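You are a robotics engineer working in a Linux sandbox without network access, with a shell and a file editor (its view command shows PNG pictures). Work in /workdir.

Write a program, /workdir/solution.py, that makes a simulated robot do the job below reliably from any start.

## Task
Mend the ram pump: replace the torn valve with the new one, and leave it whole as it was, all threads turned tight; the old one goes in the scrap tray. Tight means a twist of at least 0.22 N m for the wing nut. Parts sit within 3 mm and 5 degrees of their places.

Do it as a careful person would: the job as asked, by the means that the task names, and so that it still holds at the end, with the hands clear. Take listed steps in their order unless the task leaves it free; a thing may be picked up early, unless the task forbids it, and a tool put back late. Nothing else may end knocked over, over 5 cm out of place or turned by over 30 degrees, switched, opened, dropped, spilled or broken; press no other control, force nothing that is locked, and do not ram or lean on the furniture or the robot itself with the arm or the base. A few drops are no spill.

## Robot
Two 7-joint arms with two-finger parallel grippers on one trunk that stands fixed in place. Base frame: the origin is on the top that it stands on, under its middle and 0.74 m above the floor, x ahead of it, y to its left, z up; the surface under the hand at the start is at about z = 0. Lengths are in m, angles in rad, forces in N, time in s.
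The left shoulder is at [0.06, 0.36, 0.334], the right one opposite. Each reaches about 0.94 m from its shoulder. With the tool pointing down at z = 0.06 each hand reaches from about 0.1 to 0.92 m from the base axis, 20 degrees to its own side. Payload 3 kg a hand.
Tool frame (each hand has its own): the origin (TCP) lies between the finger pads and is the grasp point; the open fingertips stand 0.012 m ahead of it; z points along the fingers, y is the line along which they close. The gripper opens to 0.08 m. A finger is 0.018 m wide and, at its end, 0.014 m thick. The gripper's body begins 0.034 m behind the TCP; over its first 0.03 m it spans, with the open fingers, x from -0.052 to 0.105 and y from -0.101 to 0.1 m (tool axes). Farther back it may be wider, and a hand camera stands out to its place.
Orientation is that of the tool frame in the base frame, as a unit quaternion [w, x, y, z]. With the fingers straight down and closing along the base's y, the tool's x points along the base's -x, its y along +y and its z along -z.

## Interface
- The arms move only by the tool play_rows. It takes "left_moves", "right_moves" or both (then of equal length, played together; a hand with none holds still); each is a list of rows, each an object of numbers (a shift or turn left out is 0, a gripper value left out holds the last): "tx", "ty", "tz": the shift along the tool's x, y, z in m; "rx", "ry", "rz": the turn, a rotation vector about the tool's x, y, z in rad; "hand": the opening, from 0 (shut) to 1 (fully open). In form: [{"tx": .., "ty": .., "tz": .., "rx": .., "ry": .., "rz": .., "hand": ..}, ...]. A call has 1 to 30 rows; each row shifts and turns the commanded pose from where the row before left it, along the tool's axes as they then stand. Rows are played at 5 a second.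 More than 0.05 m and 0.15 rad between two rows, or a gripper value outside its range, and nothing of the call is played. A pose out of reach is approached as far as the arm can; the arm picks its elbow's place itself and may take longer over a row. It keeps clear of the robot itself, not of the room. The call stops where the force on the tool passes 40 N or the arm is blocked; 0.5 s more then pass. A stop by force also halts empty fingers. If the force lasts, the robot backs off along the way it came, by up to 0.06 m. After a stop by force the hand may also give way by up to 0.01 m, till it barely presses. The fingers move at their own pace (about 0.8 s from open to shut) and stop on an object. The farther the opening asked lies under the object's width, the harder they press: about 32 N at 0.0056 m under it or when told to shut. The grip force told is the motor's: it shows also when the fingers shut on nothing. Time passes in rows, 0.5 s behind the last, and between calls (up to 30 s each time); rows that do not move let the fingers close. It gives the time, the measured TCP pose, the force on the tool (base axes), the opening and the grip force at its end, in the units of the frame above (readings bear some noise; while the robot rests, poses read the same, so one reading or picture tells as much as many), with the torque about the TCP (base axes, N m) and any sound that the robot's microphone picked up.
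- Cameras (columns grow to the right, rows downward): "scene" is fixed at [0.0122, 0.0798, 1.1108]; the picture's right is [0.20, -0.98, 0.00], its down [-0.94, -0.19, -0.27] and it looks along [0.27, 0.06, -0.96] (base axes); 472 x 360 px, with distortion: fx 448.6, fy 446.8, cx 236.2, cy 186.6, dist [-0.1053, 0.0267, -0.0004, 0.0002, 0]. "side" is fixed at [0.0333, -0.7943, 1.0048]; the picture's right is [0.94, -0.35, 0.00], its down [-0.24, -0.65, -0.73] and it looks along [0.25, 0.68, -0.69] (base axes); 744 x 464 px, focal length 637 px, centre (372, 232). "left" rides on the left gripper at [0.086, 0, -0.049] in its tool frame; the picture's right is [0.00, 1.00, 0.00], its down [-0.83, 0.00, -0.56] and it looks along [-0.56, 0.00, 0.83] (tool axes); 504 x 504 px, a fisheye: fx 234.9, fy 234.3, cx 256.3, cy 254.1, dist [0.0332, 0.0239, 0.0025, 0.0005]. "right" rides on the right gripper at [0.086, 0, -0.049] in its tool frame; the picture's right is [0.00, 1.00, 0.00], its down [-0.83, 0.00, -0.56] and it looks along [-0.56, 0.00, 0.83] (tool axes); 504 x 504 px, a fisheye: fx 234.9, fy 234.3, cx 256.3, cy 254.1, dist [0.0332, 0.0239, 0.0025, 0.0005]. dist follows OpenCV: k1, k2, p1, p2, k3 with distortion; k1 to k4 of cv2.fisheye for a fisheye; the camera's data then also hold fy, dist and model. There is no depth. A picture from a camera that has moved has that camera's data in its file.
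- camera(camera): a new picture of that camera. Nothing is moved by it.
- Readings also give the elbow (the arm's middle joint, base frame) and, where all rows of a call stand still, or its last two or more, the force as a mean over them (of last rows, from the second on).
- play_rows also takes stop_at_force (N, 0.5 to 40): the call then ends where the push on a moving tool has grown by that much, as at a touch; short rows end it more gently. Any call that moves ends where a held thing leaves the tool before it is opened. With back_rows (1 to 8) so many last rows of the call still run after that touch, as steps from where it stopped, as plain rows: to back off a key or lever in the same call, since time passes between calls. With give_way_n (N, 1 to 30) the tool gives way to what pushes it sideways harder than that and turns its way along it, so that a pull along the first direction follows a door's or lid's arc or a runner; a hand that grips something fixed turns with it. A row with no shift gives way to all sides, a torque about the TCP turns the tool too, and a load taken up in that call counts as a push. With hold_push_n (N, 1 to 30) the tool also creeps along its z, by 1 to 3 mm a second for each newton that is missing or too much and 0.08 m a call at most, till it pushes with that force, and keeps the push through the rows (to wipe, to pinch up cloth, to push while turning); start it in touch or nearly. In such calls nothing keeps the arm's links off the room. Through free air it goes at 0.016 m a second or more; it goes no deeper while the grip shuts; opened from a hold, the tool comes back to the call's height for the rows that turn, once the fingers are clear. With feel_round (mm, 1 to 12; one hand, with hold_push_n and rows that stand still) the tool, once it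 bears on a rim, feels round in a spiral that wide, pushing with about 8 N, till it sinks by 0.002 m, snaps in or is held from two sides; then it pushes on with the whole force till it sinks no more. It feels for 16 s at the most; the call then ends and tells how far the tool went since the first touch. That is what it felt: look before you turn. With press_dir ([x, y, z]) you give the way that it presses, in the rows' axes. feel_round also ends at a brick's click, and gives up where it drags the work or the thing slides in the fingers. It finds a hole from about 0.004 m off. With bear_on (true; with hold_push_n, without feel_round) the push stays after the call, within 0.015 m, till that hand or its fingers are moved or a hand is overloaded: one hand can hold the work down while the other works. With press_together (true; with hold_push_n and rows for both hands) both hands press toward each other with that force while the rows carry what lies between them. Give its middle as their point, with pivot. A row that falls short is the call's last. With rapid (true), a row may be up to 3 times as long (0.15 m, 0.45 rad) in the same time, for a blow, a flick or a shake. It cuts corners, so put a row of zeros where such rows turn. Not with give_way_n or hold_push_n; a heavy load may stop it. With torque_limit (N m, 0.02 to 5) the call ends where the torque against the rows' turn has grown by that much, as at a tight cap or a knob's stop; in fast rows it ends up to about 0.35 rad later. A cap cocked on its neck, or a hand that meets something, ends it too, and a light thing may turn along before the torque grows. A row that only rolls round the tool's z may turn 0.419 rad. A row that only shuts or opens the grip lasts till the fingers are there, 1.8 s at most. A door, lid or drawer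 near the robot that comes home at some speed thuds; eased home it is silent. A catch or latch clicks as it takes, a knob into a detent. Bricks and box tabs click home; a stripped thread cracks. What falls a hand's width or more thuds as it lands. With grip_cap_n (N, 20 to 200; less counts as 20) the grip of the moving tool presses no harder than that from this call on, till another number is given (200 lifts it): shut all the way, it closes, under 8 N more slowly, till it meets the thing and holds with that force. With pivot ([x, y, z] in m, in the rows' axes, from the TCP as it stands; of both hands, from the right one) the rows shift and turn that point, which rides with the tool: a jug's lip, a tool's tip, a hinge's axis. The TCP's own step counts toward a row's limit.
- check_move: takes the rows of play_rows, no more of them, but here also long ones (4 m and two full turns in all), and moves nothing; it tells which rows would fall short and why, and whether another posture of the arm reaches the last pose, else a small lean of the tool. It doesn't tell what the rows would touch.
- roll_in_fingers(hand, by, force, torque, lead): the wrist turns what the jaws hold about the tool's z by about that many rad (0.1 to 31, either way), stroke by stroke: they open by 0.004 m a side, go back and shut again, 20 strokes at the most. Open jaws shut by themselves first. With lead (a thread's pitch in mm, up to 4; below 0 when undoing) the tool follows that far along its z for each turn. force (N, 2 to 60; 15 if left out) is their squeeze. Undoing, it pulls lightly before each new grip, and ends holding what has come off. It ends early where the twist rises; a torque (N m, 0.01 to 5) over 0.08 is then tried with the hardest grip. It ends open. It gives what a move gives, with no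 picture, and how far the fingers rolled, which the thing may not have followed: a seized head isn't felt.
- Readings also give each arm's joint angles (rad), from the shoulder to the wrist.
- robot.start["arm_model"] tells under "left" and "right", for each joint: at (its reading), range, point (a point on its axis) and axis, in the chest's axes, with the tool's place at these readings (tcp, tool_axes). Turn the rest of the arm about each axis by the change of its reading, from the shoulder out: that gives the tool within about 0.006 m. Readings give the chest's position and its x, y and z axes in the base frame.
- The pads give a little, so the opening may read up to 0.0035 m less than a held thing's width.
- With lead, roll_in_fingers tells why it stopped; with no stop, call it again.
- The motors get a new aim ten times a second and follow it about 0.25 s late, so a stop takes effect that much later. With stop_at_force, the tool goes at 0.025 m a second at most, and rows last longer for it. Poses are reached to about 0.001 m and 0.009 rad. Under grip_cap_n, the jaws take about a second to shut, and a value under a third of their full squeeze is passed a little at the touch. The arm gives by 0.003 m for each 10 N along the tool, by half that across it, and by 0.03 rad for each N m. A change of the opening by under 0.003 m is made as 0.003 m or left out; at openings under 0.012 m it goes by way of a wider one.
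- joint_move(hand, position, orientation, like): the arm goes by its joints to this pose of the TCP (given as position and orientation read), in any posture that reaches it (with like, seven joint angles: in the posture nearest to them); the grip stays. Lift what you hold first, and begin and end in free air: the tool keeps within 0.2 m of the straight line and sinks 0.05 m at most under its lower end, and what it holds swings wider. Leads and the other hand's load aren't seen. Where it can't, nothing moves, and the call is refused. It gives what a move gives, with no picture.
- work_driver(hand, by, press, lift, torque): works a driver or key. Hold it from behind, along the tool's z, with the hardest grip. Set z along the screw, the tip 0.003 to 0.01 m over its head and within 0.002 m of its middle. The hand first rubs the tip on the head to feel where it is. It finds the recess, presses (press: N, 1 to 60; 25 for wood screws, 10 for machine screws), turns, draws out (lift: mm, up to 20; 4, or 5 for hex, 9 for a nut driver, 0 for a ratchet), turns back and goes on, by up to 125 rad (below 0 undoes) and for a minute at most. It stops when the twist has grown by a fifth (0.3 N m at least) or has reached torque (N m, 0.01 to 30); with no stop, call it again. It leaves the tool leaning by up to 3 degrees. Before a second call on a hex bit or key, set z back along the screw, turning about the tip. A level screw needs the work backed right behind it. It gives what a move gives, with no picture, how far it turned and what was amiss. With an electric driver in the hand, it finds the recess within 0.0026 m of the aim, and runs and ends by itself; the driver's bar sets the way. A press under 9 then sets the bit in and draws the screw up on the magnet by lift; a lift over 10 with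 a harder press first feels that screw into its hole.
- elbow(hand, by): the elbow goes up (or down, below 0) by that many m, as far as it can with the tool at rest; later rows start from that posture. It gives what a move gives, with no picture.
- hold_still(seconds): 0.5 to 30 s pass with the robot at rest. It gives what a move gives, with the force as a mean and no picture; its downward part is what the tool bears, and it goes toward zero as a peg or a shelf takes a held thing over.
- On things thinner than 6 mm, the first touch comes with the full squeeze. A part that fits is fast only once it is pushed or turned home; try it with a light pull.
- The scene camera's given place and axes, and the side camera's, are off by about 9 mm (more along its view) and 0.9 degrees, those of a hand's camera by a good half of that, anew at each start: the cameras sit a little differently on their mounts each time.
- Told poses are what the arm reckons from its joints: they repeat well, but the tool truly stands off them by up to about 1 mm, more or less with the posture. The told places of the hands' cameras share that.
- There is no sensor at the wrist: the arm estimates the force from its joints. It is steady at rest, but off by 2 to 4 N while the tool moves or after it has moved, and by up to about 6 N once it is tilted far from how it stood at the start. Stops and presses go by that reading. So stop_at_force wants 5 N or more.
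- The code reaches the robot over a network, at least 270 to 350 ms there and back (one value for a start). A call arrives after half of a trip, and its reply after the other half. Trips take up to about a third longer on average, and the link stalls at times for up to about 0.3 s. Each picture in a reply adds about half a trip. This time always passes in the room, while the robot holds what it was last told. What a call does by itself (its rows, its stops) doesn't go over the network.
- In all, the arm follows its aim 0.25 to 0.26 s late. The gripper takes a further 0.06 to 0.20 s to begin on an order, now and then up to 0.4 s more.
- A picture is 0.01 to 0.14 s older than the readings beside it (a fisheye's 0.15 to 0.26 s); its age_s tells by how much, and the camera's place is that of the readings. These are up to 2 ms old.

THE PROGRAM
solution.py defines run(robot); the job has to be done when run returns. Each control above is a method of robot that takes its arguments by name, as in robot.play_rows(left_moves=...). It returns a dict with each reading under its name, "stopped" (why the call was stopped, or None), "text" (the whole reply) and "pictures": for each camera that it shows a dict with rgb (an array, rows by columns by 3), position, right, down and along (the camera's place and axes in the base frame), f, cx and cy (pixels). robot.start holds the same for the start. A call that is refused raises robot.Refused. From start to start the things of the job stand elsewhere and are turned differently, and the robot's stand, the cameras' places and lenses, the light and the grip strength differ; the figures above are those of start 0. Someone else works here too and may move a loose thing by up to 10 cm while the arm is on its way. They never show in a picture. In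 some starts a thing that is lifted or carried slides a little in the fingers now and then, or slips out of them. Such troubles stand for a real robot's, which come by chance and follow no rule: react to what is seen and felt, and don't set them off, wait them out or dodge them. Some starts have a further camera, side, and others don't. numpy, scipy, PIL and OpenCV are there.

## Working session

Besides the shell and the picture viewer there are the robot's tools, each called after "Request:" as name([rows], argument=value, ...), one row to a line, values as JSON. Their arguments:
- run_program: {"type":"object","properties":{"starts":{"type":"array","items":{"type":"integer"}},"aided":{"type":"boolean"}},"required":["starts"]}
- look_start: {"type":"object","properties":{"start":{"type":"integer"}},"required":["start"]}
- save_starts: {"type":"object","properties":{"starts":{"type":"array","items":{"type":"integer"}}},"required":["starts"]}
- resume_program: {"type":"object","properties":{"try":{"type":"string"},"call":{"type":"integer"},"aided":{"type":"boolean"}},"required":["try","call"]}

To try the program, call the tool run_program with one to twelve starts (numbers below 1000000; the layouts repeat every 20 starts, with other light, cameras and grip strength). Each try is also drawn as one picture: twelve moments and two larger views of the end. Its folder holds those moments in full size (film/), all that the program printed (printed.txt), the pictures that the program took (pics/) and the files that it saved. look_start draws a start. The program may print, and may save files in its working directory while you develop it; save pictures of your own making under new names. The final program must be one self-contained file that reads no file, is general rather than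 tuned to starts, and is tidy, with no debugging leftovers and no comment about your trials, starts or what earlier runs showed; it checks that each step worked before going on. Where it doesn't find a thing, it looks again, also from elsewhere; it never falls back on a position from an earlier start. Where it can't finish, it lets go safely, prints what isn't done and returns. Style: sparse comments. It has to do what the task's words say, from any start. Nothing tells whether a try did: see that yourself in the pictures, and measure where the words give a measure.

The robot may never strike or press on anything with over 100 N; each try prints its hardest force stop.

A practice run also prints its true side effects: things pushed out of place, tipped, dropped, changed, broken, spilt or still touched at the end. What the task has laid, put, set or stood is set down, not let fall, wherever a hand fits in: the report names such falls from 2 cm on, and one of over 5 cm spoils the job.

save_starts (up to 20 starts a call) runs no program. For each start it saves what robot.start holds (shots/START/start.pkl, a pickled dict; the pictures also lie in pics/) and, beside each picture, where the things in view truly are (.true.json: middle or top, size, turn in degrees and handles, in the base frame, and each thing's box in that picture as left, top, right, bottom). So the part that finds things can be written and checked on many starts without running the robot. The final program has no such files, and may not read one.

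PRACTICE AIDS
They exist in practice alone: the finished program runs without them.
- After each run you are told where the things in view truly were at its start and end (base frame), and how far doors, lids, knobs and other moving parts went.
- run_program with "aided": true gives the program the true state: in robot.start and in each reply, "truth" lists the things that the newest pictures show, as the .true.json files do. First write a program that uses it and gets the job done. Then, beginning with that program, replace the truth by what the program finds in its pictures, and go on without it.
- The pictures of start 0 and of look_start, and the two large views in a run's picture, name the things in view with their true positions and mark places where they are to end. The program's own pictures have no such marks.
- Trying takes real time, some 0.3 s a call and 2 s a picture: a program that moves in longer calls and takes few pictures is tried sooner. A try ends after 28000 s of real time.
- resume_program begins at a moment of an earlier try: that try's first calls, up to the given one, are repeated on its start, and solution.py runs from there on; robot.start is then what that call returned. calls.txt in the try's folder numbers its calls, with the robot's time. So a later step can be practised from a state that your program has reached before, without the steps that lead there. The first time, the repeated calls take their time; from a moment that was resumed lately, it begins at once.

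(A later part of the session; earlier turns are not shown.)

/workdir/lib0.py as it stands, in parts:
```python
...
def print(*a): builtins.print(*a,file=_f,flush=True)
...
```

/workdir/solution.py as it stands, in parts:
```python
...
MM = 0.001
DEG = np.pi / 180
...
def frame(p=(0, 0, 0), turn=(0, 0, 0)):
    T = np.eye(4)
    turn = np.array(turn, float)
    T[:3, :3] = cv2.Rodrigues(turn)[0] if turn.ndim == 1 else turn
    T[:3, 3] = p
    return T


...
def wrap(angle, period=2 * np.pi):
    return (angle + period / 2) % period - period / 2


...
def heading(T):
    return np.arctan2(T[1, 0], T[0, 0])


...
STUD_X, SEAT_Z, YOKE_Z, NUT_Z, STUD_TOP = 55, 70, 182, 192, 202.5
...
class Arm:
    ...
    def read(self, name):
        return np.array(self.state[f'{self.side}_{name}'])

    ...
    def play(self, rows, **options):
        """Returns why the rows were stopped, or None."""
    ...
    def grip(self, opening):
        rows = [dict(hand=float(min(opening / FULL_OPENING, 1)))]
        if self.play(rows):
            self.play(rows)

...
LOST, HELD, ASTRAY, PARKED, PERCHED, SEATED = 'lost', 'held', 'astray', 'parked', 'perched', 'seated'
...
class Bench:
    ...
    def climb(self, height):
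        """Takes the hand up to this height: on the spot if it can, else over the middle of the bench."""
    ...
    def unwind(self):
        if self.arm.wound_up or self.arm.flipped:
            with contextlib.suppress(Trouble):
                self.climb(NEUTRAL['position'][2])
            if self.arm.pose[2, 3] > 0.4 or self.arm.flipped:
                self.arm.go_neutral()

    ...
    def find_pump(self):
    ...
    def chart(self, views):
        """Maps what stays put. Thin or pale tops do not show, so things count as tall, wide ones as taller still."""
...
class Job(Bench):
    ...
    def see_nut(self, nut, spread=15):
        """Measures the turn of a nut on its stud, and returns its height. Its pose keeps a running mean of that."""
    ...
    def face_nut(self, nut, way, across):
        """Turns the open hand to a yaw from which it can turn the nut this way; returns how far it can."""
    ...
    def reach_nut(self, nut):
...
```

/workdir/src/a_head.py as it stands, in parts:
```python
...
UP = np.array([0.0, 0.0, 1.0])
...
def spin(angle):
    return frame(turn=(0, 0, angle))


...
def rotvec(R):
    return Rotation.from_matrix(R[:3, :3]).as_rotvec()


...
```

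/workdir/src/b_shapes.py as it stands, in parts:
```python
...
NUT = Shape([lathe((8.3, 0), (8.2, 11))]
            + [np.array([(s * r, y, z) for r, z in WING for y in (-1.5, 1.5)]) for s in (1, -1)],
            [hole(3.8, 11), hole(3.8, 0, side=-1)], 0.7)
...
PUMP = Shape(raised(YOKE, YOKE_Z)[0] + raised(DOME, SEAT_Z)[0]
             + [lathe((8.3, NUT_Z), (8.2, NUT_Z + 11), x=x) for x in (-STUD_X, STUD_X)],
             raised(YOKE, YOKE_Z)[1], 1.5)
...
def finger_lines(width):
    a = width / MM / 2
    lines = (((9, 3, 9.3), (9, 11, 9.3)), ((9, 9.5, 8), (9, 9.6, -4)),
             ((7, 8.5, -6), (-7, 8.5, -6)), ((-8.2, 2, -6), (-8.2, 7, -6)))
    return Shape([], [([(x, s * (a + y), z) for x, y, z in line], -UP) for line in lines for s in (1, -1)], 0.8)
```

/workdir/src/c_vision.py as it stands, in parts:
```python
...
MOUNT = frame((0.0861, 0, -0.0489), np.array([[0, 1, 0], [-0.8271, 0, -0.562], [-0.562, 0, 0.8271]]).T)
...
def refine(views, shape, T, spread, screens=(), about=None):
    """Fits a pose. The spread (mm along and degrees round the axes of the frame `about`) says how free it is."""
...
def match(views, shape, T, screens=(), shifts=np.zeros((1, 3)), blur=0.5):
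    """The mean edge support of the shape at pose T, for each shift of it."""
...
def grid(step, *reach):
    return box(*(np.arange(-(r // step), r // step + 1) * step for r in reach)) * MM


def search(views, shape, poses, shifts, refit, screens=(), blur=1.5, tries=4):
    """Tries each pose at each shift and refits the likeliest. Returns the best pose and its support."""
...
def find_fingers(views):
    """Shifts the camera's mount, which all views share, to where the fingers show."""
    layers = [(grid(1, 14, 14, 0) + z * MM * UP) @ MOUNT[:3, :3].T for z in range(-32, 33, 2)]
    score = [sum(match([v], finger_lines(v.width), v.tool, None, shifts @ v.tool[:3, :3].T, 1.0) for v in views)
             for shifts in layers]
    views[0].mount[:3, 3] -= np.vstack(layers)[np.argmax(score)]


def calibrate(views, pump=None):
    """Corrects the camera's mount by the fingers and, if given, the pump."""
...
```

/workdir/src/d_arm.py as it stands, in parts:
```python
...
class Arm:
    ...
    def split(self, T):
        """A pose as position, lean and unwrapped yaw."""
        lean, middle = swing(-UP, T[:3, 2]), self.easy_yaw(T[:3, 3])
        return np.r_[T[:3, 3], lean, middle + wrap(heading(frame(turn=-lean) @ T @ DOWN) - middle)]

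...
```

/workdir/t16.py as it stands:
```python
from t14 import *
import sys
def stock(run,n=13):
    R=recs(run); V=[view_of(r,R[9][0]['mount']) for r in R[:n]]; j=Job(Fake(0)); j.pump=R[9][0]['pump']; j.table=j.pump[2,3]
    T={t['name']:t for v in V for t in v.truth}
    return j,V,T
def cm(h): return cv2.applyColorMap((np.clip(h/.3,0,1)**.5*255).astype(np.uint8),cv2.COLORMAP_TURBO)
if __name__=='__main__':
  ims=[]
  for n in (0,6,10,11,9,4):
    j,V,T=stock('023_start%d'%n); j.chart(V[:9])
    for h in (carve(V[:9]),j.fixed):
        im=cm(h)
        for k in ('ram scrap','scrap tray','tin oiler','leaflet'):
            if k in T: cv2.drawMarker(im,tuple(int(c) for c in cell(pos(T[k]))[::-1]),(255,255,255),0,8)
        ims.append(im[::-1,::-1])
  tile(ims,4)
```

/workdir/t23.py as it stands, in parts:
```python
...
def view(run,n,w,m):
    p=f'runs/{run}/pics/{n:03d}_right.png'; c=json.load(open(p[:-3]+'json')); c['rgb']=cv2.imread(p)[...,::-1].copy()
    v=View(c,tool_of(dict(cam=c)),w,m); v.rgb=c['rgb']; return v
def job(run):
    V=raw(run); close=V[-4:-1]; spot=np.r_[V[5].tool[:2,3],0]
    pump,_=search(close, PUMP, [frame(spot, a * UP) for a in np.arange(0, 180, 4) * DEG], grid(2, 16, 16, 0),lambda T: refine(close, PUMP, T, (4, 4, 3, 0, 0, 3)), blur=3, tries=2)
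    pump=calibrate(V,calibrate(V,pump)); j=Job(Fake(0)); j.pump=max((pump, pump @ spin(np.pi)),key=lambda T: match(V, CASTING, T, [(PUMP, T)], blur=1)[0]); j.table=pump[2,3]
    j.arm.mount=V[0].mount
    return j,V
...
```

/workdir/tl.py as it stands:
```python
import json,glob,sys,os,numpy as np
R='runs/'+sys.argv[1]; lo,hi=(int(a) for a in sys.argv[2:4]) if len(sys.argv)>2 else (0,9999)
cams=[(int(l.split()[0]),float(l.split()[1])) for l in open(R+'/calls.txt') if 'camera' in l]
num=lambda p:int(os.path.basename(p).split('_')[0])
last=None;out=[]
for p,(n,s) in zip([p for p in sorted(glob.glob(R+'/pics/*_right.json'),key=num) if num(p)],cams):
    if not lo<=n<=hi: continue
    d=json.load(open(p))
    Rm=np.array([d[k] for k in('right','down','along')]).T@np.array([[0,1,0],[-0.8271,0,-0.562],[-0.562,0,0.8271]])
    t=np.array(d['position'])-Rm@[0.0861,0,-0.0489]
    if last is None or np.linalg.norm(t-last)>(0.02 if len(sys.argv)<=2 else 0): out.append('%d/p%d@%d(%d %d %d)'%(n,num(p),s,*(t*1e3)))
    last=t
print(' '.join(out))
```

Request:
run_program(starts=[436,437,438,439,440,441,442,443,444,445,446,447])

```text
start 436: the program ran to its end; ended at 1600 s after 1124 calls; force stops 0; side effects: none; picture: runs/084_start436/film.png
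truly, at the start (base frame, m): new valve middle [0.256, -0.068, 0.011], turned 100.0 degrees; air dome middle [0.37, 0.12, 0.132], turned -90.0 degrees; yoke bar middle [0.37, 0.12, 0.187], turned -90.0 degrees; wing nut middle [0.37, 0.175, 0.202], turned -90.0 degrees; wing nut middle [0.37, 0.065, 0.202], turned -90.0 degrees; ram scrap top [0.491, -0.227, 0.004], turned -80.0 degrees; tin oiler middle [0.5, -0.08, 0.088], turned -86.0 degrees; scrap tray middle [0.491, -0.227, 0.014], turned -80.0 degrees
truly, at the end (base frame, m): new valve middle [0.37, 0.119, 0.081], turned 67.0 degrees; air dome middle [0.371, 0.121, 0.132], turned -92.0 degrees; yoke bar middle [0.37, 0.121, 0.187], turned -90.0 degrees; wing nut middle [0.37, 0.175, 0.202], turned 52.0 degrees; wing nut middle [0.37, 0.065, 0.202], turned -108.0 degrees; torn valve middle [0.491, -0.226, 0.015], turned -94.0 degrees; ram scrap top [0.491, -0.227, 0.004], turned -80.0 degrees; tin oiler middle [0.5, -0.08, 0.088], turned -86.0 degrees
Trying again: a move was stopped: stopped in row 15 (right hand): the held thing left the tool; the commanded pose is now the measured one
Trying again: the yoke is not where it should be
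The pump is mended.

start 437: the program ran to its end; ended at 1430 s after 974 calls; force stops 0; side effects: none; picture: runs/084_start437/film.png
truly, at the start (base frame, m): new valve middle [0.146, 0.092, 0.011], turned 77.0 degrees; air dome middle [0.32, 0.17, 0.132], turned -90.0 degrees; yoke bar middle [0.32, 0.17, 0.187], turned -90.0 degrees; wing nut middle [0.32, 0.225, 0.202], turned -90.0 degrees; wing nut middle [0.32, 0.115, 0.202], turned -90.0 degrees; ram scrap top [0.37, -0.208, 0.004], turned -75.0 degrees; leaflet middle [0.621, 0.415, 0.133], turned -91.0 degrees; tin oiler middle [0.45, -0.03, 0.088], turned -86.0 degrees
truly, at the end (base frame, m): new valve middle [0.32, 0.169, 0.081], turned -20.0 degrees; air dome middle [0.32, 0.17, 0.132], turned -91.0 degrees; yoke bar middle [0.32, 0.171, 0.187], turned -90.0 degrees; wing nut middle [0.32, 0.225, 0.202], turned -167.0 degrees; wing nut middle [0.32, 0.115, 0.203], turned -60.0 degrees; torn valve middle [0.371, -0.207, 0.015], turned -83.0 degrees; ram scrap top [0.37, -0.207, 0.004], turned -75.0 degrees; tin oiler middle [0.45, -0.03, 0.088], turned -86.0 degrees
The pump is mended.

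start 438: the program ran to its end; ended at 1536 s after 1042 calls; force stops 0; side effects: none; picture: runs/084_start438/film.png
truly, at the start (base frame, m): new valve middle [0.164, 0.152, 0.011], turned 171.0 degrees; air dome middle [0.32, 0.17, 0.132], turned -90.0 degrees; yoke bar middle [0.32, 0.17, 0.187], turned -90.0 degrees; wing nut middle [0.32, 0.225, 0.202], turned -90.0 degrees; wing nut middle [0.32, 0.115, 0.202], turned -90.0 degrees; ram scrap top [0.303, -0.187, 0.004], turned -83.0 degrees; leaflet middle [0.554, 0.346, 0.133], turned -70.0 degrees
truly, at the end (base frame, m): new valve middle [0.32, 0.169, 0.081], turned 73.0 degrees; air dome middle [0.32, 0.169, 0.132], turned -89.0 degrees; yoke bar middle [0.32, 0.17, 0.187], turned -90.0 degrees; wing nut middle [0.32, 0.225, 0.202], turned -131.0 degrees; wing nut middle [0.32, 0.115, 0.202], turned 86.0 degrees; torn valve middle [0.306, -0.188, 0.015], turned -99.0 degrees; ram scrap top [0.303, -0.187, 0.004], turned -83.0 degrees; leaflet middle [0.554, 0.346, 0.133], turned -70.0 degrees; tin oiler middle [0.45, -0.03, 0.088], turned -86.0 degrees
Trying again: the wing nut is not where it should be
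The pump is mended.

start 439: the program ran to its end; ended at 1683 s after 1201 calls; force stops 0; side effects: none; picture: runs/084_start439/film.png
truly, at the start (base frame, m): new valve middle [0.21, 0.112, 0.011], turned -129.0 degrees; air dome middle [0.32, 0.12, 0.132], turned -90.0 degrees; yoke bar middle [0.32, 0.12, 0.187], turned -90.0 degrees; wing nut middle [0.32, 0.175, 0.202], turned -90.0 degrees; wing nut middle [0.32, 0.065, 0.202], turned -90.0 degrees; ram scrap top [0.288, -0.176, 0.004], turned -61.0 degrees; leaflet middle [0.573, 0.35, 0.133], turned -80.0 degrees
truly, at the end (base frame, m): new valve middle [0.32, 0.119, 0.081], turned -88.0 degrees; air dome middle [0.319, 0.12, 0.132], turned 90.0 degrees; yoke bar middle [0.32, 0.12, 0.187], turned -90.0 degrees; wing nut middle [0.32, 0.175, 0.202], turned -99.0 degrees; wing nut middle [0.32, 0.065, 0.202], turned -132.0 degrees; torn valve middle [0.289, -0.177, 0.015], turned -84.0 degrees; ram scrap top [0.288, -0.176, 0.004], turned -61.0 degrees; tin oiler middle [0.45, -0.08, 0.088], turned -86.0 degrees; leaflet middle [0.573, 0.35, 0.133], turned -80.0 degrees
Trying again: a move was stopped: stopped in row 10 (right hand): the held thing left the tool; the commanded pose is now the measured one
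Trying again: a move was stopped: stopped in row 8 (right hand): the held thing left the tool; the commanded pose is now the measured one
The pump is mended.

start 440: the program ran to its end; ended at 1394 s after 961 calls; force stops 0; side effects: none; picture: runs/084_start440/film.png
truly, at the start (base frame, m): new valve middle [0.263, 0.118, 0.011], turned -72.0 degrees; air dome middle [0.37, 0.12, 0.132], turned -90.0 degrees; yoke bar middle [0.37, 0.12, 0.187], turned -90.0 degrees; wing nut middle [0.37, 0.175, 0.202], turned -90.0 degrees; wing nut middle [0.37, 0.065, 0.202], turned -90.0 degrees; ram scrap top [0.316, -0.123, 0.004], turned -68.0 degrees; tin oiler middle [0.5, -0.08, 0.088], turned -86.0 degrees; leaflet middle [0.551, 0.419, 0.133], turned -79.0 degrees
truly, at the end (base frame, m): new valve middle [0.37, 0.119, 0.081], turned -18.0 degrees; air dome middle [0.369, 0.12, 0.132], turned -91.0 degrees; yoke bar middle [0.37, 0.121, 0.187], turned -90.0 degrees; wing nut middle [0.37, 0.175, 0.202], turned -131.0 degrees; wing nut middle [0.37, 0.065, 0.203], turned -94.0 degrees; torn valve middle [0.316, -0.121, 0.015], turned -70.0 degrees; ram scrap top [0.316, -0.123, 0.004], turned -68.0 degrees; tin oiler middle [0.5, -0.08, 0.088], turned -86.0 degrees; scrap tray middle [0.316, -0.123, 0.014], turned -68.0 degrees; leaflet middle [0.551, 0.419, 0.133], turned -79.0 degrees
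Trying again: a move was stopped: stopped in row 30 (right hand): the held thing left the tool; the commanded pose is now the measured one
The pump is mended.

start 441: the program ran to its end; ended at 1468 s after 1004 calls; force stops 0; side effects: none; picture: runs/084_start441/film.png
truly, at the start (base frame, m): new valve middle [0.264, -0.103, 0.011], turned 59.0 degrees; air dome middle [0.37, 0.07, 0.132], turned -90.0 degrees; yoke bar middle [0.37, 0.07, 0.187], turned -90.0 degrees; wing nut middle [0.37, 0.125, 0.202], turned -90.0 degrees; wing nut middle [0.37, 0.015, 0.202], turned -90.0 degrees; ram scrap top [0.405, -0.276, 0.004], turned -103.0 degrees; leaflet middle [0.611, 0.37, 0.133], turned -105.0 degrees; tin oiler middle [0.5, -0.13, 0.088], turned -86.0 degrees
truly, at the end (base frame, m): new valve middle [0.369, 0.07, 0.081], turned 40.0 degrees; air dome middle [0.37, 0.07, 0.132], turned -89.0 degrees; yoke bar middle [0.37, 0.071, 0.187], turned -90.0 degrees; wing nut middle [0.37, 0.125, 0.202], turned -142.0 degrees; wing nut middle [0.37, 0.015, 0.203], turned -104.0 degrees; torn valve middle [0.405, -0.277, 0.015], turned -115.0 degrees; ram scrap top [0.405, -0.276, 0.004], turned -103.0 degrees; tin oiler middle [0.5, -0.13, 0.088], turned -86.0 degrees
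The pump is mended.

start 442: the program ran to its end; ended at 1458 s after 1020 calls; force stops 0; side effects: none; picture: runs/084_start442/film.png
truly, at the start (base frame, m): new valve middle [0.217, -0.065, 0.011], turned 17.0 degrees; air dome middle [0.37, 0.07, 0.132], turned -90.0 degrees; yoke bar middle [0.37, 0.07, 0.187], turned -90.0 degrees; wing nut middle [0.37, 0.125, 0.202], turned -90.0 degrees; wing nut middle [0.37, 0.015, 0.202], turned -90.0 degrees; ram scrap top [0.359, -0.14, 0.004], turned 174.0 degrees; leaflet middle [0.653, 0.26, 0.133], turned -100.0 degrees; tin oiler middle [0.5, -0.13, 0.088], turned -86.0 degrees
truly, at the end (base frame, m): new valve middle [0.37, 0.069, 0.081], turned -32.0 degrees; air dome middle [0.37, 0.07, 0.132], turned -90.0 degrees; yoke bar middle [0.37, 0.071, 0.187], turned -90.0 degrees; wing nut middle [0.37, 0.125, 0.202], turned -110.0 degrees; wing nut middle [0.37, 0.015, 0.202], turned 52.0 degrees; torn valve middle [0.36, -0.139, 0.015], turned -98.0 degrees; ram scrap top [0.359, -0.14, 0.004], turned 174.0 degrees; tin oiler middle [0.5, -0.13, 0.088], turned -86.0 degrees; scrap tray middle [0.359, -0.14, 0.014], turned 174.0 degrees; leaflet middle [0.653, 0.26, 0.133], turned -100.0 degrees
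The pump is mended.

start 443: the program ran to its end; ended at 1460 s after 1017 calls; force stops 0; side effects: none; picture: runs/084_start443/film.png
truly, at the start (base frame, m): new valve middle [0.142, 0.106, 0.011], turned 94.0 degrees; air dome middle [0.32, 0.17, 0.132], turned -90.0 degrees; yoke bar middle [0.32, 0.17, 0.187], turned -90.0 degrees; wing nut middle [0.32, 0.225, 0.202], turned -90.0 degrees; wing nut middle [0.32, 0.115, 0.202], turned -90.0 degrees; ram scrap top [0.26, -0.091, 0.004], turned -62.0 degrees; leaflet middle [0.505, 0.364, 0.133], turned -86.0 degrees; tin oiler middle [0.45, -0.03, 0.088], turned -86.0 degrees
truly, at the end (base frame, m): new valve middle [0.319, 0.17, 0.081], turned 0.0 degrees; air dome middle [0.32, 0.17, 0.132], turned -89.0 degrees; yoke bar middle [0.32, 0.171, 0.187], turned -90.0 degrees; wing nut middle [0.32, 0.225, 0.202], turned -105.0 degrees; wing nut middle [0.32, 0.115, 0.202], turned -135.0 degrees; torn valve middle [0.261, -0.092, 0.015], turned -66.0 degrees; ram scrap top [0.26, -0.091, 0.004], turned -62.0 degrees; leaflet middle [0.505, 0.364, 0.133], turned -86.0 degrees; tin oiler middle [0.45, -0.03, 0.088], turned -86.0 degrees; scrap tray middle [0.26, -0.091, 0.014], turned -62.0 degrees
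The pump is mended.

start 444: the program ran to its end; ended at 1473 s after 1041 calls; force stops 0; side effects: none; picture: runs/084_start444/film.png
truly, at the start (base frame, m): new valve middle [0.206, 0.055, 0.011], turned -102.0 degrees; air dome middle [0.32, 0.07, 0.132], turned -90.0 degrees; yoke bar middle [0.32, 0.07, 0.187], turned -90.0 degrees; wing nut middle [0.32, 0.125, 0.202], turned -90.0 degrees; wing nut middle [0.32, 0.015, 0.202], turned -90.0 degrees; ram scrap top [0.116, -0.146, 0.004], turned -34.0 degrees; leaflet middle [0.607, 0.356, 0.133], turned -96.0 degrees
truly, at the end (base frame, m): new valve middle [0.32, 0.069, 0.081], turned -61.0 degrees; air dome middle [0.32, 0.07, 0.132], turned -91.0 degrees; yoke bar middle [0.32, 0.07, 0.187], turned -90.0 degrees; wing nut middle [0.32, 0.125, 0.202], turned -115.0 degrees; wing nut middle [0.32, 0.015, 0.202], turned -114.0 degrees; torn valve middle [0.114, -0.149, 0.015], turned -94.0 degrees; ram scrap top [0.116, -0.146, 0.004], turned -34.0 degrees; tin oiler middle [0.45, -0.13, 0.088], turned -86.0 degrees
The pump is mended.

start 445: the program ran to its end; ended at 1511 s after 1029 calls; force stops 0; side effects: none; picture: runs/084_start445/film.png
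truly, at the start (base frame, m): new valve middle [0.215, -0.079, 0.011], turned -25.0 degrees; air dome middle [0.32, 0.02, 0.132], turned -90.0 degrees; yoke bar middle [0.32, 0.02, 0.187], turned -90.0 degrees; wing nut middle [0.32, 0.075, 0.202], turned -90.0 degrees; wing nut middle [0.32, -0.035, 0.202], turned -90.0 degrees; ram scrap top [0.249, -0.242, 0.004], turned -114.0 degrees; leaflet middle [0.623, 0.213, 0.133], turned -88.0 degrees; tin oiler middle [0.45, -0.18, 0.088], turned -86.0 degrees
truly, at the end (base frame, m): new valve middle [0.321, 0.02, 0.081], turned 2.0 degrees; air dome middle [0.32, 0.021, 0.132], turned -89.0 degrees; yoke bar middle [0.32, 0.021, 0.187], turned -90.0 degrees; wing nut middle [0.32, 0.075, 0.202], turned -125.0 degrees; wing nut middle [0.32, -0.035, 0.202], turned -115.0 degrees; torn valve middle [0.248, -0.246, 0.015], turned -61.0 degrees; ram scrap top [0.249, -0.242, 0.004], turned -114.0 degrees; tin oiler middle [0.45, -0.18, 0.088], turned -86.0 degrees; scrap tray middle [0.249, -0.242, 0.014], turned -114.0 degrees; leaflet middle [0.623, 0.213, 0.133], turned -88.0 degrees
The pump is mended.

start 446: the program ran to its end; ended at 1394 s after 967 calls; force stops 0; side effects: none; picture: runs/084_start446/film.png
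truly, at the start (base frame, m): new valve middle [0.285, -0.195, 0.011], turned -20.0 degrees; air dome middle [0.37, 0.12, 0.132], turned -90.0 degrees; yoke bar middle [0.37, 0.12, 0.187], turned -90.0 degrees; wing nut middle [0.37, 0.175, 0.202], turned -90.0 degrees; wing nut middle [0.37, 0.065, 0.202], turned -90.0 degrees; ram scrap top [0.431, -0.223, 0.004], turned -118.0 degrees; leaflet middle [0.641, 0.446, 0.133], turned -100.0 degrees; tin oiler middle [0.5, -0.08, 0.088], turned -86.0 degrees; scrap tray middle [0.431, -0.223, 0.014], turned -118.0 degrees
truly, at the end (base frame, m): new valve middle [0.37, 0.119, 0.081], turned -40.0 degrees; air dome middle [0.37, 0.12, 0.132], turned -90.0 degrees; yoke bar middle [0.371, 0.121, 0.187], turned -90.0 degrees; wing nut middle [0.37, 0.175, 0.202], turned -100.0 degrees; wing nut middle [0.37, 0.065, 0.202], turned -134.0 degrees; torn valve middle [0.43, -0.224, 0.015], turned -40.0 degrees; ram scrap top [0.431, -0.223, 0.004], turned -118.0 degrees; tin oiler middle [0.5, -0.08, 0.088], turned -86.0 degrees
The pump is mended.

start 447: the program ran to its end; ended at 1358 s after 968 calls; force stops 0; side effects: none; picture: runs/084_start447/film.png
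truly, at the start (base frame, m): new valve middle [0.2, -0.044, 0.011], turned 165.0 degrees; air dome middle [0.27, 0.22, 0.132], turned -90.0 degrees; yoke bar middle [0.27, 0.22, 0.187], turned -90.0 degrees; wing nut middle [0.27, 0.275, 0.202], turned -90.0 degrees; wing nut middle [0.27, 0.165, 0.202], turned -90.0 degrees; ram scrap top [0.354, -0.147, 0.004], turned -68.0 degrees; leaflet middle [0.49, 0.451, 0.133], turned -104.0 degrees
truly, at the end (base frame, m): new valve middle [0.271, 0.22, 0.081], turned 115.0 degrees; air dome middle [0.27, 0.22, 0.132], turned -91.0 degrees; yoke bar middle [0.271, 0.221, 0.187], turned -90.0 degrees; wing nut middle [0.27, 0.275, 0.202], turned -83.0 degrees; wing nut middle [0.27, 0.165, 0.202], turned -120.0 degrees; torn valve middle [0.354, -0.147, 0.015], turned -100.0 degrees; ram scrap top [0.354, -0.147, 0.004], turned -68.0 degrees; tin oiler middle [0.4, 0.02, 0.088], turned -86.0 degrees; leaflet middle [0.49, 0.451, 0.133], turned -104.0 degrees
The pump is mended.
```

```bash
cd /workdir && tail -1 runs/084_start447/calls.txt; tail -1 runs/084_start437/calls.txt; cp final_v10.py solution.py; cat >> solution.py <<'E'


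def run(robot):
    j = Job(robot); arm = j.arm; views = j.find_pump()
    places = [(0, SEAT_Z), (0, SEAT_Z), (0, SEAT_Z), (0, YOKE_Z), (STUD_X, NUT_Z), (-STUD_X, NUT_Z)]
    for part, (x, z) in zip(j.parts, places):
        part.home = j.pump @ frame((x * MM, 0, z * MM)); part.pose, part.state = part.home, SEATED
    j.chart(views)
    for nut in j.nuts:
        j.unwind(); j.reach_nut(nut); j.face_nut(nut, -1, 90 * DEG); j.see_nut(nut); before = heading(nut.pose)
        j.face_nut(nut, -1, 0); arm.grip(0); m0 = arm.read('moment')[2]; got = 0
        for k in range(60):
            arm.play([dict(rz=0.02), {}]); got = arm.read('moment')[2] - m0
            if abs(got) > 0.3: break
        arm.grip(nut.grip.opening); j.face_nut(nut, -1, 90 * DEG); j.see_nut(nut, 45)
        print('held torque %.2f N m after %d steps; nut turned %.1f deg' % (got, k + 1, wrap(heading(nut.pose) - before, np.pi) / DEG))
    j.climb(0.36)
E
```

```text
968 1358.3 s play_rows
974 1429.5 s play_rows
```

Request:
resume_program(try="084_start447", call=968)

```text
start 447: the program ran to its end; ended at 1501 s after 109 calls; force stops 0; side effects: none; picture: runs/085_start447/film.png
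truly, at the start (base frame, m): new valve middle [0.2, -0.044, 0.011], turned 165.0 degrees; air dome middle [0.27, 0.22, 0.132], turned -90.0 degrees; yoke bar middle [0.27, 0.22, 0.187], turned -90.0 degrees; wing nut middle [0.27, 0.275, 0.202], turned -90.0 degrees; wing nut middle [0.27, 0.165, 0.202], turned -90.0 degrees; ram scrap top [0.354, -0.147, 0.004], turned -68.0 degrees; leaflet middle [0.49, 0.451, 0.133], turned -104.0 degrees
truly, at the end (base frame, m): new valve middle [0.271, 0.22, 0.081], turned 115.0 degrees; air dome middle [0.27, 0.22, 0.132], turned -91.0 degrees; yoke bar middle [0.271, 0.221, 0.187], turned -90.0 degrees; wing nut middle [0.27, 0.275, 0.202], turned -84.0 degrees; wing nut middle [0.27, 0.165, 0.202], turned -120.0 degrees; torn valve middle [0.354, -0.147, 0.015], turned -100.0 degrees; ram scrap top [0.354, -0.147, 0.004], turned -68.0 degrees; leaflet middle [0.49, 0.451, 0.133], turned -104.0 degrees; tin oiler middle [0.4, 0.02, 0.088], turned -86.0 degrees
held torque -0.33 N m after 6 steps; nut turned -0.5 deg
held torque 0.37 N m after 30 steps; nut turned -0.8 deg
```

Request:
resume_program(try="084_start437", call=974)

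```text
start 437: the program crashed; ended at 1503 s after 48 calls; force stops 0; side effects: none; picture: runs/086_start437/film.png
truly, at the start (base frame, m): new valve middle [0.146, 0.092, 0.011], turned 77.0 degrees; air dome middle [0.32, 0.17, 0.132], turned -90.0 degrees; yoke bar middle [0.32, 0.17, 0.187], turned -90.0 degrees; wing nut middle [0.32, 0.225, 0.202], turned -90.0 degrees; wing nut middle [0.32, 0.115, 0.202], turned -90.0 degrees; ram scrap top [0.37, -0.208, 0.004], turned -75.0 degrees; leaflet middle [0.621, 0.415, 0.133], turned -91.0 degrees; tin oiler middle [0.45, -0.03, 0.088], turned -86.0 degrees
truly, at the end (base frame, m): new valve middle [0.32, 0.169, 0.081], turned -20.0 degrees; air dome middle [0.32, 0.17, 0.132], turned -91.0 degrees; yoke bar middle [0.32, 0.171, 0.187], turned -90.0 degrees; wing nut middle [0.32, 0.225, 0.202], turned -167.0 degrees; wing nut middle [0.32, 0.115, 0.203], turned -60.0 degrees; torn valve middle [0.371, -0.207, 0.015], turned -83.0 degrees; ram scrap top [0.37, -0.207, 0.004], turned -75.0 degrees; tin oiler middle [0.45, -0.03, 0.088], turned -86.0 degrees; scrap tray middle [0.37, -0.207, 0.014], turned -75.0 degrees; leaflet middle [0.621, 0.415, 0.133], turned -91.0 degrees
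Traceback (most recent call last):
  File "solution.py", line 1713, in run
    j.unwind(); j.reach_nut(nut); j.face_nut(nut, -1, 90 * DEG); j.see_nut(nut); before = heading(nut.pose)
                                                                 ~~~~~~~~~^^^^^
  File "solution.py", line 1488, in see_nut
    raise Trouble('a wing nut is not on its stud')
<run_path>.Trouble: a wing nut is not on its stud
```

```bash
cd /workdir && cp final_v10.py solution.py
```

```text
(no output)
```

```bash
cd /workdir && cmp solution.py final_v10.py; ls runs/086_start437/pics/*_right.png | tail -4; python tl.py 086_start437 0 9999 | tail -c 300; python - <<'E'
import glob,cv2,numpy as np
f=sorted(glob.glob('/workdir/runs/086_start437/pics/*_right.png'))[-2:]
cv2.imwrite('/tmp/m1.png',np.hstack([cv2.resize(cv2.imread(p)[120:420,100:410],None,fx=2,fy=2,interpolation=cv2.INTER_CUBIC) for p in f]))
E
```

```text
runs/086_start437/pics/1072_right.png
runs/086_start437/pics/1076_right.png
runs/086_start437/pics/1081_right.png
runs/086_start437/pics/1089_right.png
6/p1047@7(320 -219 420) 9/p1050@11(280 80 418) 12/p1053@18(399 121 418) 15/p1056@22(419 -199 420) 19/p1060@29(316 171 380) 23/p1064@33(314 170 269) 27/p1068@40(314 170 270) 31/p1072@46(315 170 269) 35/p1076@50(315 171 379) 39/p1081@60(319 116 251) 43/p1089@65(318 115 205)
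```

View /tmp/m1.png

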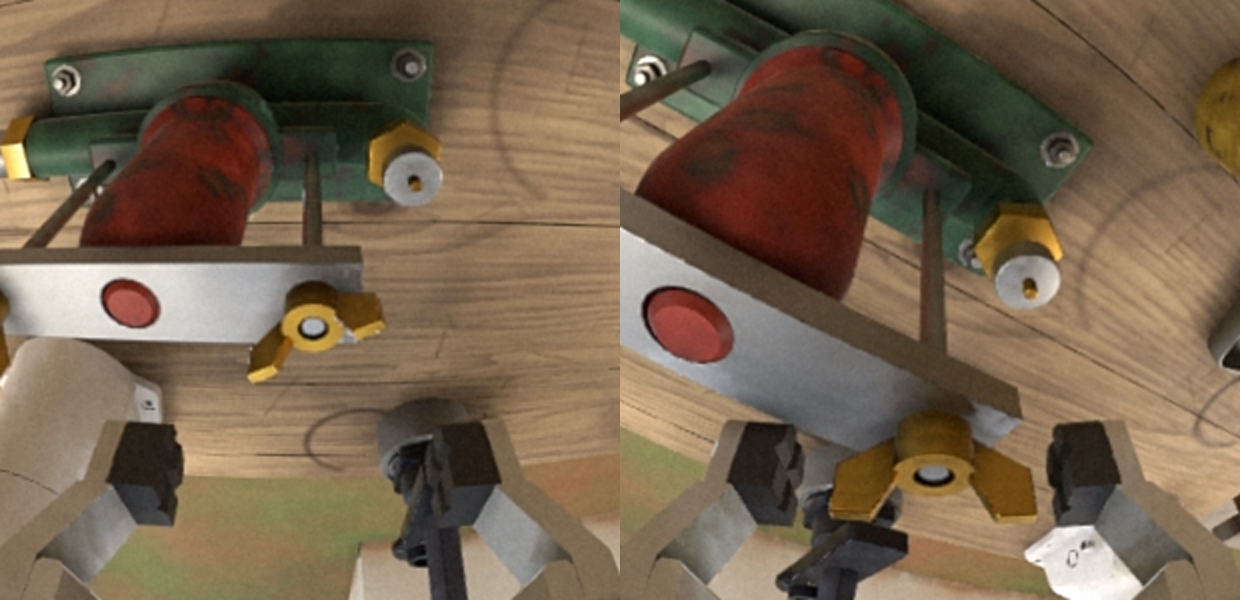

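```bash
cd /workdir && cat > t25.py <<'E'
from t23 import *
for run in ('084_start437','086_start437'):
    j,V=job(run); m=V[0].mount
    print(run,'pump',np.round(j.pump[:3,3]*1e3,1).tolist(),round(heading(j.pump)/DEG,1),'mount',np.round((m-MOUNT)[:3,3]*1e3,1).tolist(),np.round(rotvec(m@inv(MOUNT))/DEG,2).tolist(),[round(float(match([v],PUMP,j.pump)[0]),2) for v in V],[round(float(match([v],finger_lines(v.width),v.tool,None)[0]),2) for v in V])
    ims=[]
    for n in (1081,1089):
        v=view('086_start437',n,.056,m); home=j.pump@frame((STUD_X*MM,0,NUT_Z*MM))
        poses=[home@spin(a*DEG) for a in range(-90,91,5)]
        T,s=search([v],NUT,poses,grid(.5,0,0,2),lambda T: refine([v],NUT,T,(.1,.1,1,0,0,4)),blur=1,tries=2)
        T2=refine([v],NUT,T,(2,2,1,0,0,4)); print('  ',n,round(s,2),np.round((T-home)[:3,3]*1e3,1).tolist(),'free',round(float(match([v],NUT,T2)[0]),2),np.round((T2-home)[:3,3]*1e3,1).tolist())
E
python t25.py; ls runs/086_start437/pics/*_right.png | head -4
```

```text
084_start437 pump [320.5, 170.1, -0.5] -90.3 mount [0.4, 1.9, 0.5] [-0.28, 0.16, 0.05] [0.47, 0.6, 0.61, 0.53, 0.65, 0.71, 0.73, 0.62, 0.61] [0.8, 0.79, 0.79, 0.78, 0.79, 0.68, 0.78, 0.74, 0.78]
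   1081 0.67 [-0.0, -0.1, -0.1] free 0.73 [0.2, -0.7, -0.3]
   1089 0.66 [0.0, -0.0, 0.5] free 0.73 [0.6, -0.6, 0.7]
086_start437 pump [304.0, 170.6, 1.9] -90.8 mount [27.3, 3.2, -10.9] [0.24, -1.4, 0.05] [0.32, 0.53, 0.01, -0.11, 0.07, 0.12, -0.01, 0.42, 0.56] [0.45, 0.44, 0.4, 0.39, -0.05, -0.12, -0.08, 0.0, -0.02]
   1081 0.11 [0.0, 0.0, -1.6] free 0.11 [0.2, -0.1, -1.6]
   1089 0.05 [-0.0, 0.0, -1.7] free 0.05 [-0.4, -0.2, -1.8]
runs/086_start437/pics/1047_right.png
runs/086_start437/pics/1050_right.png
runs/086_start437/pics/1053_right.png
runs/086_start437/pics/1056_right.png
```

```bash
cd /workdir && cat > t25.py <<'E'
from t23 import *
import t21
run='086_start437'; m=MOUNT.copy()
V=[view(run,n,w,m) for n,w in zip((1047,1050,1053,1056,1060,1064,1068,1072,1076),[.056]*4+[.08,.04,.02,.06,.08])]
def show(tag,pump=None): print(tag,pump is not None and np.round(pump[:3,3]*1e3,1).tolist(),'mount',np.round((m-MOUNT)[:3,3]*1e3,1).tolist(),np.round(rotvec(m@inv(MOUNT))/DEG,2).tolist(),pump is not None and [round(float(match([v],PUMP,pump)[0]),2) for v in V],[round(float(match([v],finger_lines(v.width),v.tool,None)[0]),2) for v in V])
find_fingers(V[:4]); show('ff'); calibrate(V[:4]); show('cal')
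close=V[-4:-1]; spot=np.r_[V[5].tool[:2,3],0]
pump,_=search(close, PUMP, [frame(spot, a * UP) for a in np.arange(0, 180, 4) * DEG], grid(2, 16, 16, 0),lambda T: refine(close, PUMP, T, (4, 4, 3, 0, 0, 3)), blur=3, tries=2); show('search',pump)
for k in range(5): pump=calibrate(V,pump); show('c%d'%k,pump)
E
python t25.py
```

```text
ff False mount [0.8, 2.0, 0.6] [0.0, -0.0, 0.0] False [0.79, 0.77, 0.74, 0.78, 0.78, 0.67, 0.74, 0.75, 0.78]
cal False mount [1.1, 2.1, 0.4] [-0.0, 0.0, 0.0] False [0.79, 0.77, 0.75, 0.79, 0.77, 0.69, 0.76, 0.75, 0.78]
search [320.1, 170.4, -0.6] mount [1.1, 2.1, 0.4] [-0.0, 0.0, 0.0] [0.49, 0.64, 0.55, 0.39, 0.59, 0.69, 0.69, 0.63, 0.62] [0.79, 0.77, 0.75, 0.79, 0.77, 0.69, 0.76, 0.75, 0.78]
c0 [319.9, 170.7, -0.5] mount [0.8, 2.0, 0.4] [-0.25, 0.07, 0.07] [0.4, 0.63, 0.62, 0.49, 0.64, 0.69, 0.68, 0.65, 0.62] [0.8, 0.78, 0.75, 0.79, 0.78, 0.68, 0.75, 0.75, 0.79]
c1 [319.9, 170.7, -0.5] mount [0.8, 2.0, 0.4] [-0.25, 0.07, 0.07] [0.4, 0.63, 0.62, 0.49, 0.64, 0.69, 0.69, 0.65, 0.62] [0.8, 0.78, 0.75, 0.79, 0.78, 0.68, 0.75, 0.75, 0.79]
c2 [319.9, 170.7, -0.5] mount [0.8, 2.0, 0.4] [-0.25, 0.07, 0.07] [0.4, 0.63, 0.62, 0.49, 0.64, 0.69, 0.69, 0.65, 0.62] [0.8, 0.78, 0.75, 0.79, 0.78, 0.68, 0.75, 0.75, 0.79]
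c3 [319.9, 170.7, -0.5] mount [0.8, 2.0, 0.4] [-0.25, 0.07, 0.07] [0.4, 0.63, 0.62, 0.49, 0.64, 0.69, 0.69, 0.65, 0.62] [0.8, 0.78, 0.75, 0.79, 0.78, 0.68, 0.75, 0.75, 0.79]
c4 [319.9, 170.7, -0.5] mount [0.8, 2.0, 0.4] [-0.25, 0.07, 0.07] [0.4, 0.63, 0.62, 0.49, 0.64, 0.69, 0.69, 0.65, 0.62] [0.8, 0.78, 0.75, 0.79, 0.78, 0.68, 0.75, 0.75, 0.79]
```

```bash
cd /workdir && cat >> t25.py <<'E'
pump=pump if np.sin(heading(pump))<0 else pump@spin(np.pi)
for n in (1081,1089):
    v=view('086_start437',n,.056,m); home=pump@frame((STUD_X*MM,0,NUT_Z*MM))
    poses=[home@spin(a*DEG) for a in range(-90,91,5)]
    for lat in (.1,.5):
        T,s=search([v],NUT,poses,grid(.5,0,0,2),lambda T: refine([v],NUT,T,(lat,lat,1,0,0,4)),blur=1,tries=2)
        print('  ',n,lat,round(s,2),np.round((T-home)[:3,3]*1e3,1).tolist())
E
python t25.py | tail -4; python - <<'E'
import glob,re,numpy as np
M=[]
for f in sorted(glob.glob('/workdir/runs/04[7-9]*/log.txt')+glob.glob('/workdir/runs/05[0-3]*/log.txt')+glob.glob('/workdir/runs/06[56]*/log.txt')):
    q=[float(x) for x in re.findall(r'see_nut h\S+ y\S+ q(\S+)',open(f).read())]
    if q: M.append((min(q),float(np.median(q)),f.split('/')[-2],open(f).read().count('not on its stud')))
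M.sort(); print(len(M),M[:8],np.percentile([m[0] for m in M],[10,50,90]),sum(m[3] for m in M))
E
```

```text
   1081 0.1 0.55 [-0.0, -0.0, -1.0]
   1081 0.5 0.71 [0.2, -1.0, -1.3]
   1089 0.1 0.4 [0.0, -0.0, -0.0]
   1089 0.5 0.55 [0.2, -0.7, -0.0]
45 [(0.54, 0.69, '047_start210', 0), (0.56, 0.685, '047_start207', 0), (0.57, 0.685, '048_start223', 0), (0.58, 0.66, '048_start214', 0), (0.59, 0.63, '065_start387', 0), (0.59, 0.65, '066_start389', 0), (0.59, 0.67, '049_start234', 0), (0.59, 0.68, '066_start387', 0)] [0.59 0.62 0.63] 0
```

```bash
cd /workdir && cmp solution.py final_v10.py && echo identical && wc -l solution.py && python3 -c "import ast;ast.parse(open('solution.py').read());print('parses')" && grep -nE "open\(|truth|pickle|np\.load|imread|imwrite|\.save\(" solution.py; echo "---comments"; grep -nE "#" solution.py | head -60; ls -d */ | head -30
```

```text
identical
1703 solution.py
parses
---comments
32:# ---------------------------------------------------------------- geometry
97:# ---------------------------------------------------------------- shapes (in mm, origin under the middle)
221:# ---------------------------------------------------------------- vision
450:# ---------------------------------------------------------------- the arm
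587:BALL = ((1, 0.35), (0.94, 0.56), (0.83, 0.8), (0.6, 1))  # radii and depths of discs that cover a ball
614:# ---------------------------------------------------------------- maps of the bench
617:SPARE = 0.015  # by about so much a map errs on the safe side
706:# ---------------------------------------------------------------- the loose things
732:        self.sure = 0.5 if across == 0 else SURE  # straight edges match by chance more readily
774:# ---------------------------------------------------------------- finding things and getting about
781:TRUNK_FRONT, TRUNK = 0.07, 0.14  # higher up, the arm itself keeps clear of the trunk
914:            # Its long sides match nearly as well when it lies farther along them, or propped on something.
918:        elif part.small and support < part.sure and len(views) > 3:  # it may be hidden in one of the views
1107:# ---------------------------------------------------------------- the job
1115:STEEP = np.array([-40, 66]) * DEG  # for a tall part, which keeps the hand off the bench
1126:    # ---- taking things
1143:        # In one picture a slide along the fingers looks much like a shift across them, and is far likelier.
1214:                # The hand can lean farther with its camera up than down to stand the part up.
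1302:        # The map errs on the safe side, so in a tight corner the hand may feel its way a little past it.
1319:    # ---- putting things down
1356:        # A part that rolls or is pushed a little way should still be within reach.
1368:        if part is self.dome:  # its knob is close under the palm
1475:    # ---- the wing nuts
1592:    # ---- the whole of it
1646:                for other in self.above(part):  # one of them may still hold it down
old/
pics/
runs/
shots/
src/
start0/
```

```bash
cd /workdir && sed -n 450,586p solution.py
```

```text
# ---------------------------------------------------------------- the arm

FULL_OPENING = 0.08
NEUTRAL = dict(position=[0.38, -0.15, 0.46], orientation=[0, 0, 1, 0], like=[0.6, -0.4, 0, 2.1, 0, 1.4, 0.6])


class Arm:
    def __init__(self, robot, side):
        self.robot, self.side, self.state = robot, side, robot.start
        chest = frame(self.state['chest position'], np.array(self.state['chest axes']).T)
        self.shoulder = apply(chest, self.state['arm_model'][side]['point'][1])
        self.mount = MOUNT.copy()
        self.levers, self.offsets = np.eye(3, 7, 3), []

    def read(self, name):
        return np.array(self.state[f'{self.side}_{name}'])

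    @property
    def pose(self):
        offset = np.median(self.offsets[-9:], axis=0) if self.offsets else 0
        turn = Rotation.from_quat(np.roll(self.read('orientation'), -1))
        return frame(self.read('position') + offset, turn.as_matrix())

    @property
    def width(self):
        return float(self.read('width'))

    def easy_yaw(self, p):
        """The yaw at which the last joint is in the middle of its range."""
        return np.arctan2(p[1] - self.shoulder[1], p[0] - self.shoulder[0]) + 45 * DEG

    def split(self, T):
        """A pose as position, lean and unwrapped yaw."""
        lean, middle = swing(-UP, T[:3, 2]), self.easy_yaw(T[:3, 3])
        return np.r_[T[:3, 3], lean, middle + wrap(heading(frame(turn=-lean) @ T @ DOWN) - middle)]

    @staticmethod
    def join(x):
        return frame(x[:3], x[3:6]) @ spin(x[6]) @ DOWN

    def path(self, start, goals, step=0.04, turn=0.14):
        poses = [start]
        for goal in goals:
            a, b = self.split(poses[-1]), self.split(goal)
            n = int(max(norm((b - a)[:3]) / step, (norm((b - a)[3:6]) + abs(b[6] - a[6])) / turn)) + 1
            poses += map(self.join, np.linspace(a, b, n + 1)[1:])
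        return poses

    @staticmethod
    def rows(poses):
        steps = [inv(a) @ b for a, b in zip(poses, poses[1:])]
        return [dict(zip(('tx', 'ty', 'tz', 'rx', 'ry', 'rz'), map(float, np.r_[d[:3, 3], rotvec(d)]))) for d in steps]

    def play(self, rows, **options):
        """Returns why the rows were stopped, or None."""
        for k in range(0, len(rows), 30):
            try:
                self.state = self.robot.play_rows(**{f'{self.side}_moves': rows[k:k + 30]}, **options)
            except self.robot.Refused as refusal:
                raise Trouble(f'a move was refused: {refusal}') from refusal
            if self.state['stopped']:
                return self.state['stopped']
        return None

    def must(self, rows, **options):
        stopped = self.play(rows, **options)
        if stopped:
            raise (Knock if 'force' in stopped else Trouble)(f'a move was stopped: {stopped}')

    def reaches(self, *goals):
        rows = self.rows(self.path(self.pose, goals[:-3:1 + len(goals) // 22] + goals[-3:], 0.4, 1))
        return f'{self.side} hand would fall short' not in self.robot.check_move(**{f'{self.side}_moves': rows[:30]})

    def miss(self, goal):
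        return gap(self.pose, goal)

    def move(self, *goals, step=0.04, within=3 * MM):
        poses = self.path(self.pose, goals, step)
        for stretch in (poses[k:k + 31] for k in range(0, len(poses) - 1, 30)):
            self.must(self.rows(stretch))
            if self.miss(stretch[-1]) > 0.015:
                raise Trouble('the arm fell short of its way')
        for _ in range(3):
            if self.miss(goals[-1]) < within:
                break
            self.must(self.rows(self.path(self.pose, goals[-1:], step)))
        if self.miss(goals[-1]) > 5 * MM:
            raise Trouble('a pose was not reached')

    def touch(self, goal, force=6, step=4 * MM):
        """Goes toward the goal until it meets something; tells whether it did."""
        return bool(self.play(self.rows(self.path(self.pose, [goal], step)), stop_at_force=force))

    def rise(self, height, step=0.01):
        self.move(shifted(self.pose, height * UP), step=step)

    def back_off(self, distance):
        self.move(self.pose @ frame((0, 0, -distance)), step=0.02)

    @property
    def wound_up(self):
        """The shoulder's first and third joints can drift against each other toward their ends."""
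        first, _, third = self.read('joint angles')[:3]
        return abs(first) > 2.0 or abs(third) > 1.2

    @property
    def flipped(self):
        """A wrist that has swung round its straight position cannot bend far enough to rise."""
        fifth, sixth = self.read('joint angles')[4:6]
        return abs(fifth) > 2.0 and sixth < 0

    def go_neutral(self):
        with contextlib.suppress(self.robot.Refused):
            self.state = self.robot.joint_move(hand=self.side, **NEUTRAL)

    def grip(self, opening):
        rows = [dict(hand=float(min(opening / FULL_OPENING, 1)))]
        if self.play(rows):
            self.play(rows)

    def outline(self, T, opening):
        return apply(T, finger_points(opening)), apply(T, PALM), wrist_points(T, self.shoulder)

    def look(self):
        """The camera's told place is steadier than the hand's, so the hand's pose is reckoned from it."""
        self.must([{}])
        picture = self.robot.camera(camera=self.side)['pictures'][self.side]
        place, axes = np.array(picture['position']), np.array([picture[k] for k in ('right', 'down', 'along')]).T
        turn = Rotation.from_matrix(axes @ MOUNT[:3, :3].T).as_matrix()
        self.levers = np.vstack([self.levers, np.c_[turn, np.eye(3), place - self.read('position')]])
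        lever = np.linalg.lstsq(self.levers[:, :6], self.levers[:, 6], rcond=None)[0][:3]
        tool = frame(place - turn @ lever, turn)
        self.offsets.append(tool[:3, 3] - self.read('position'))
        return View(picture, tool, self.width, self.mount)


WRIST = 0.052
```

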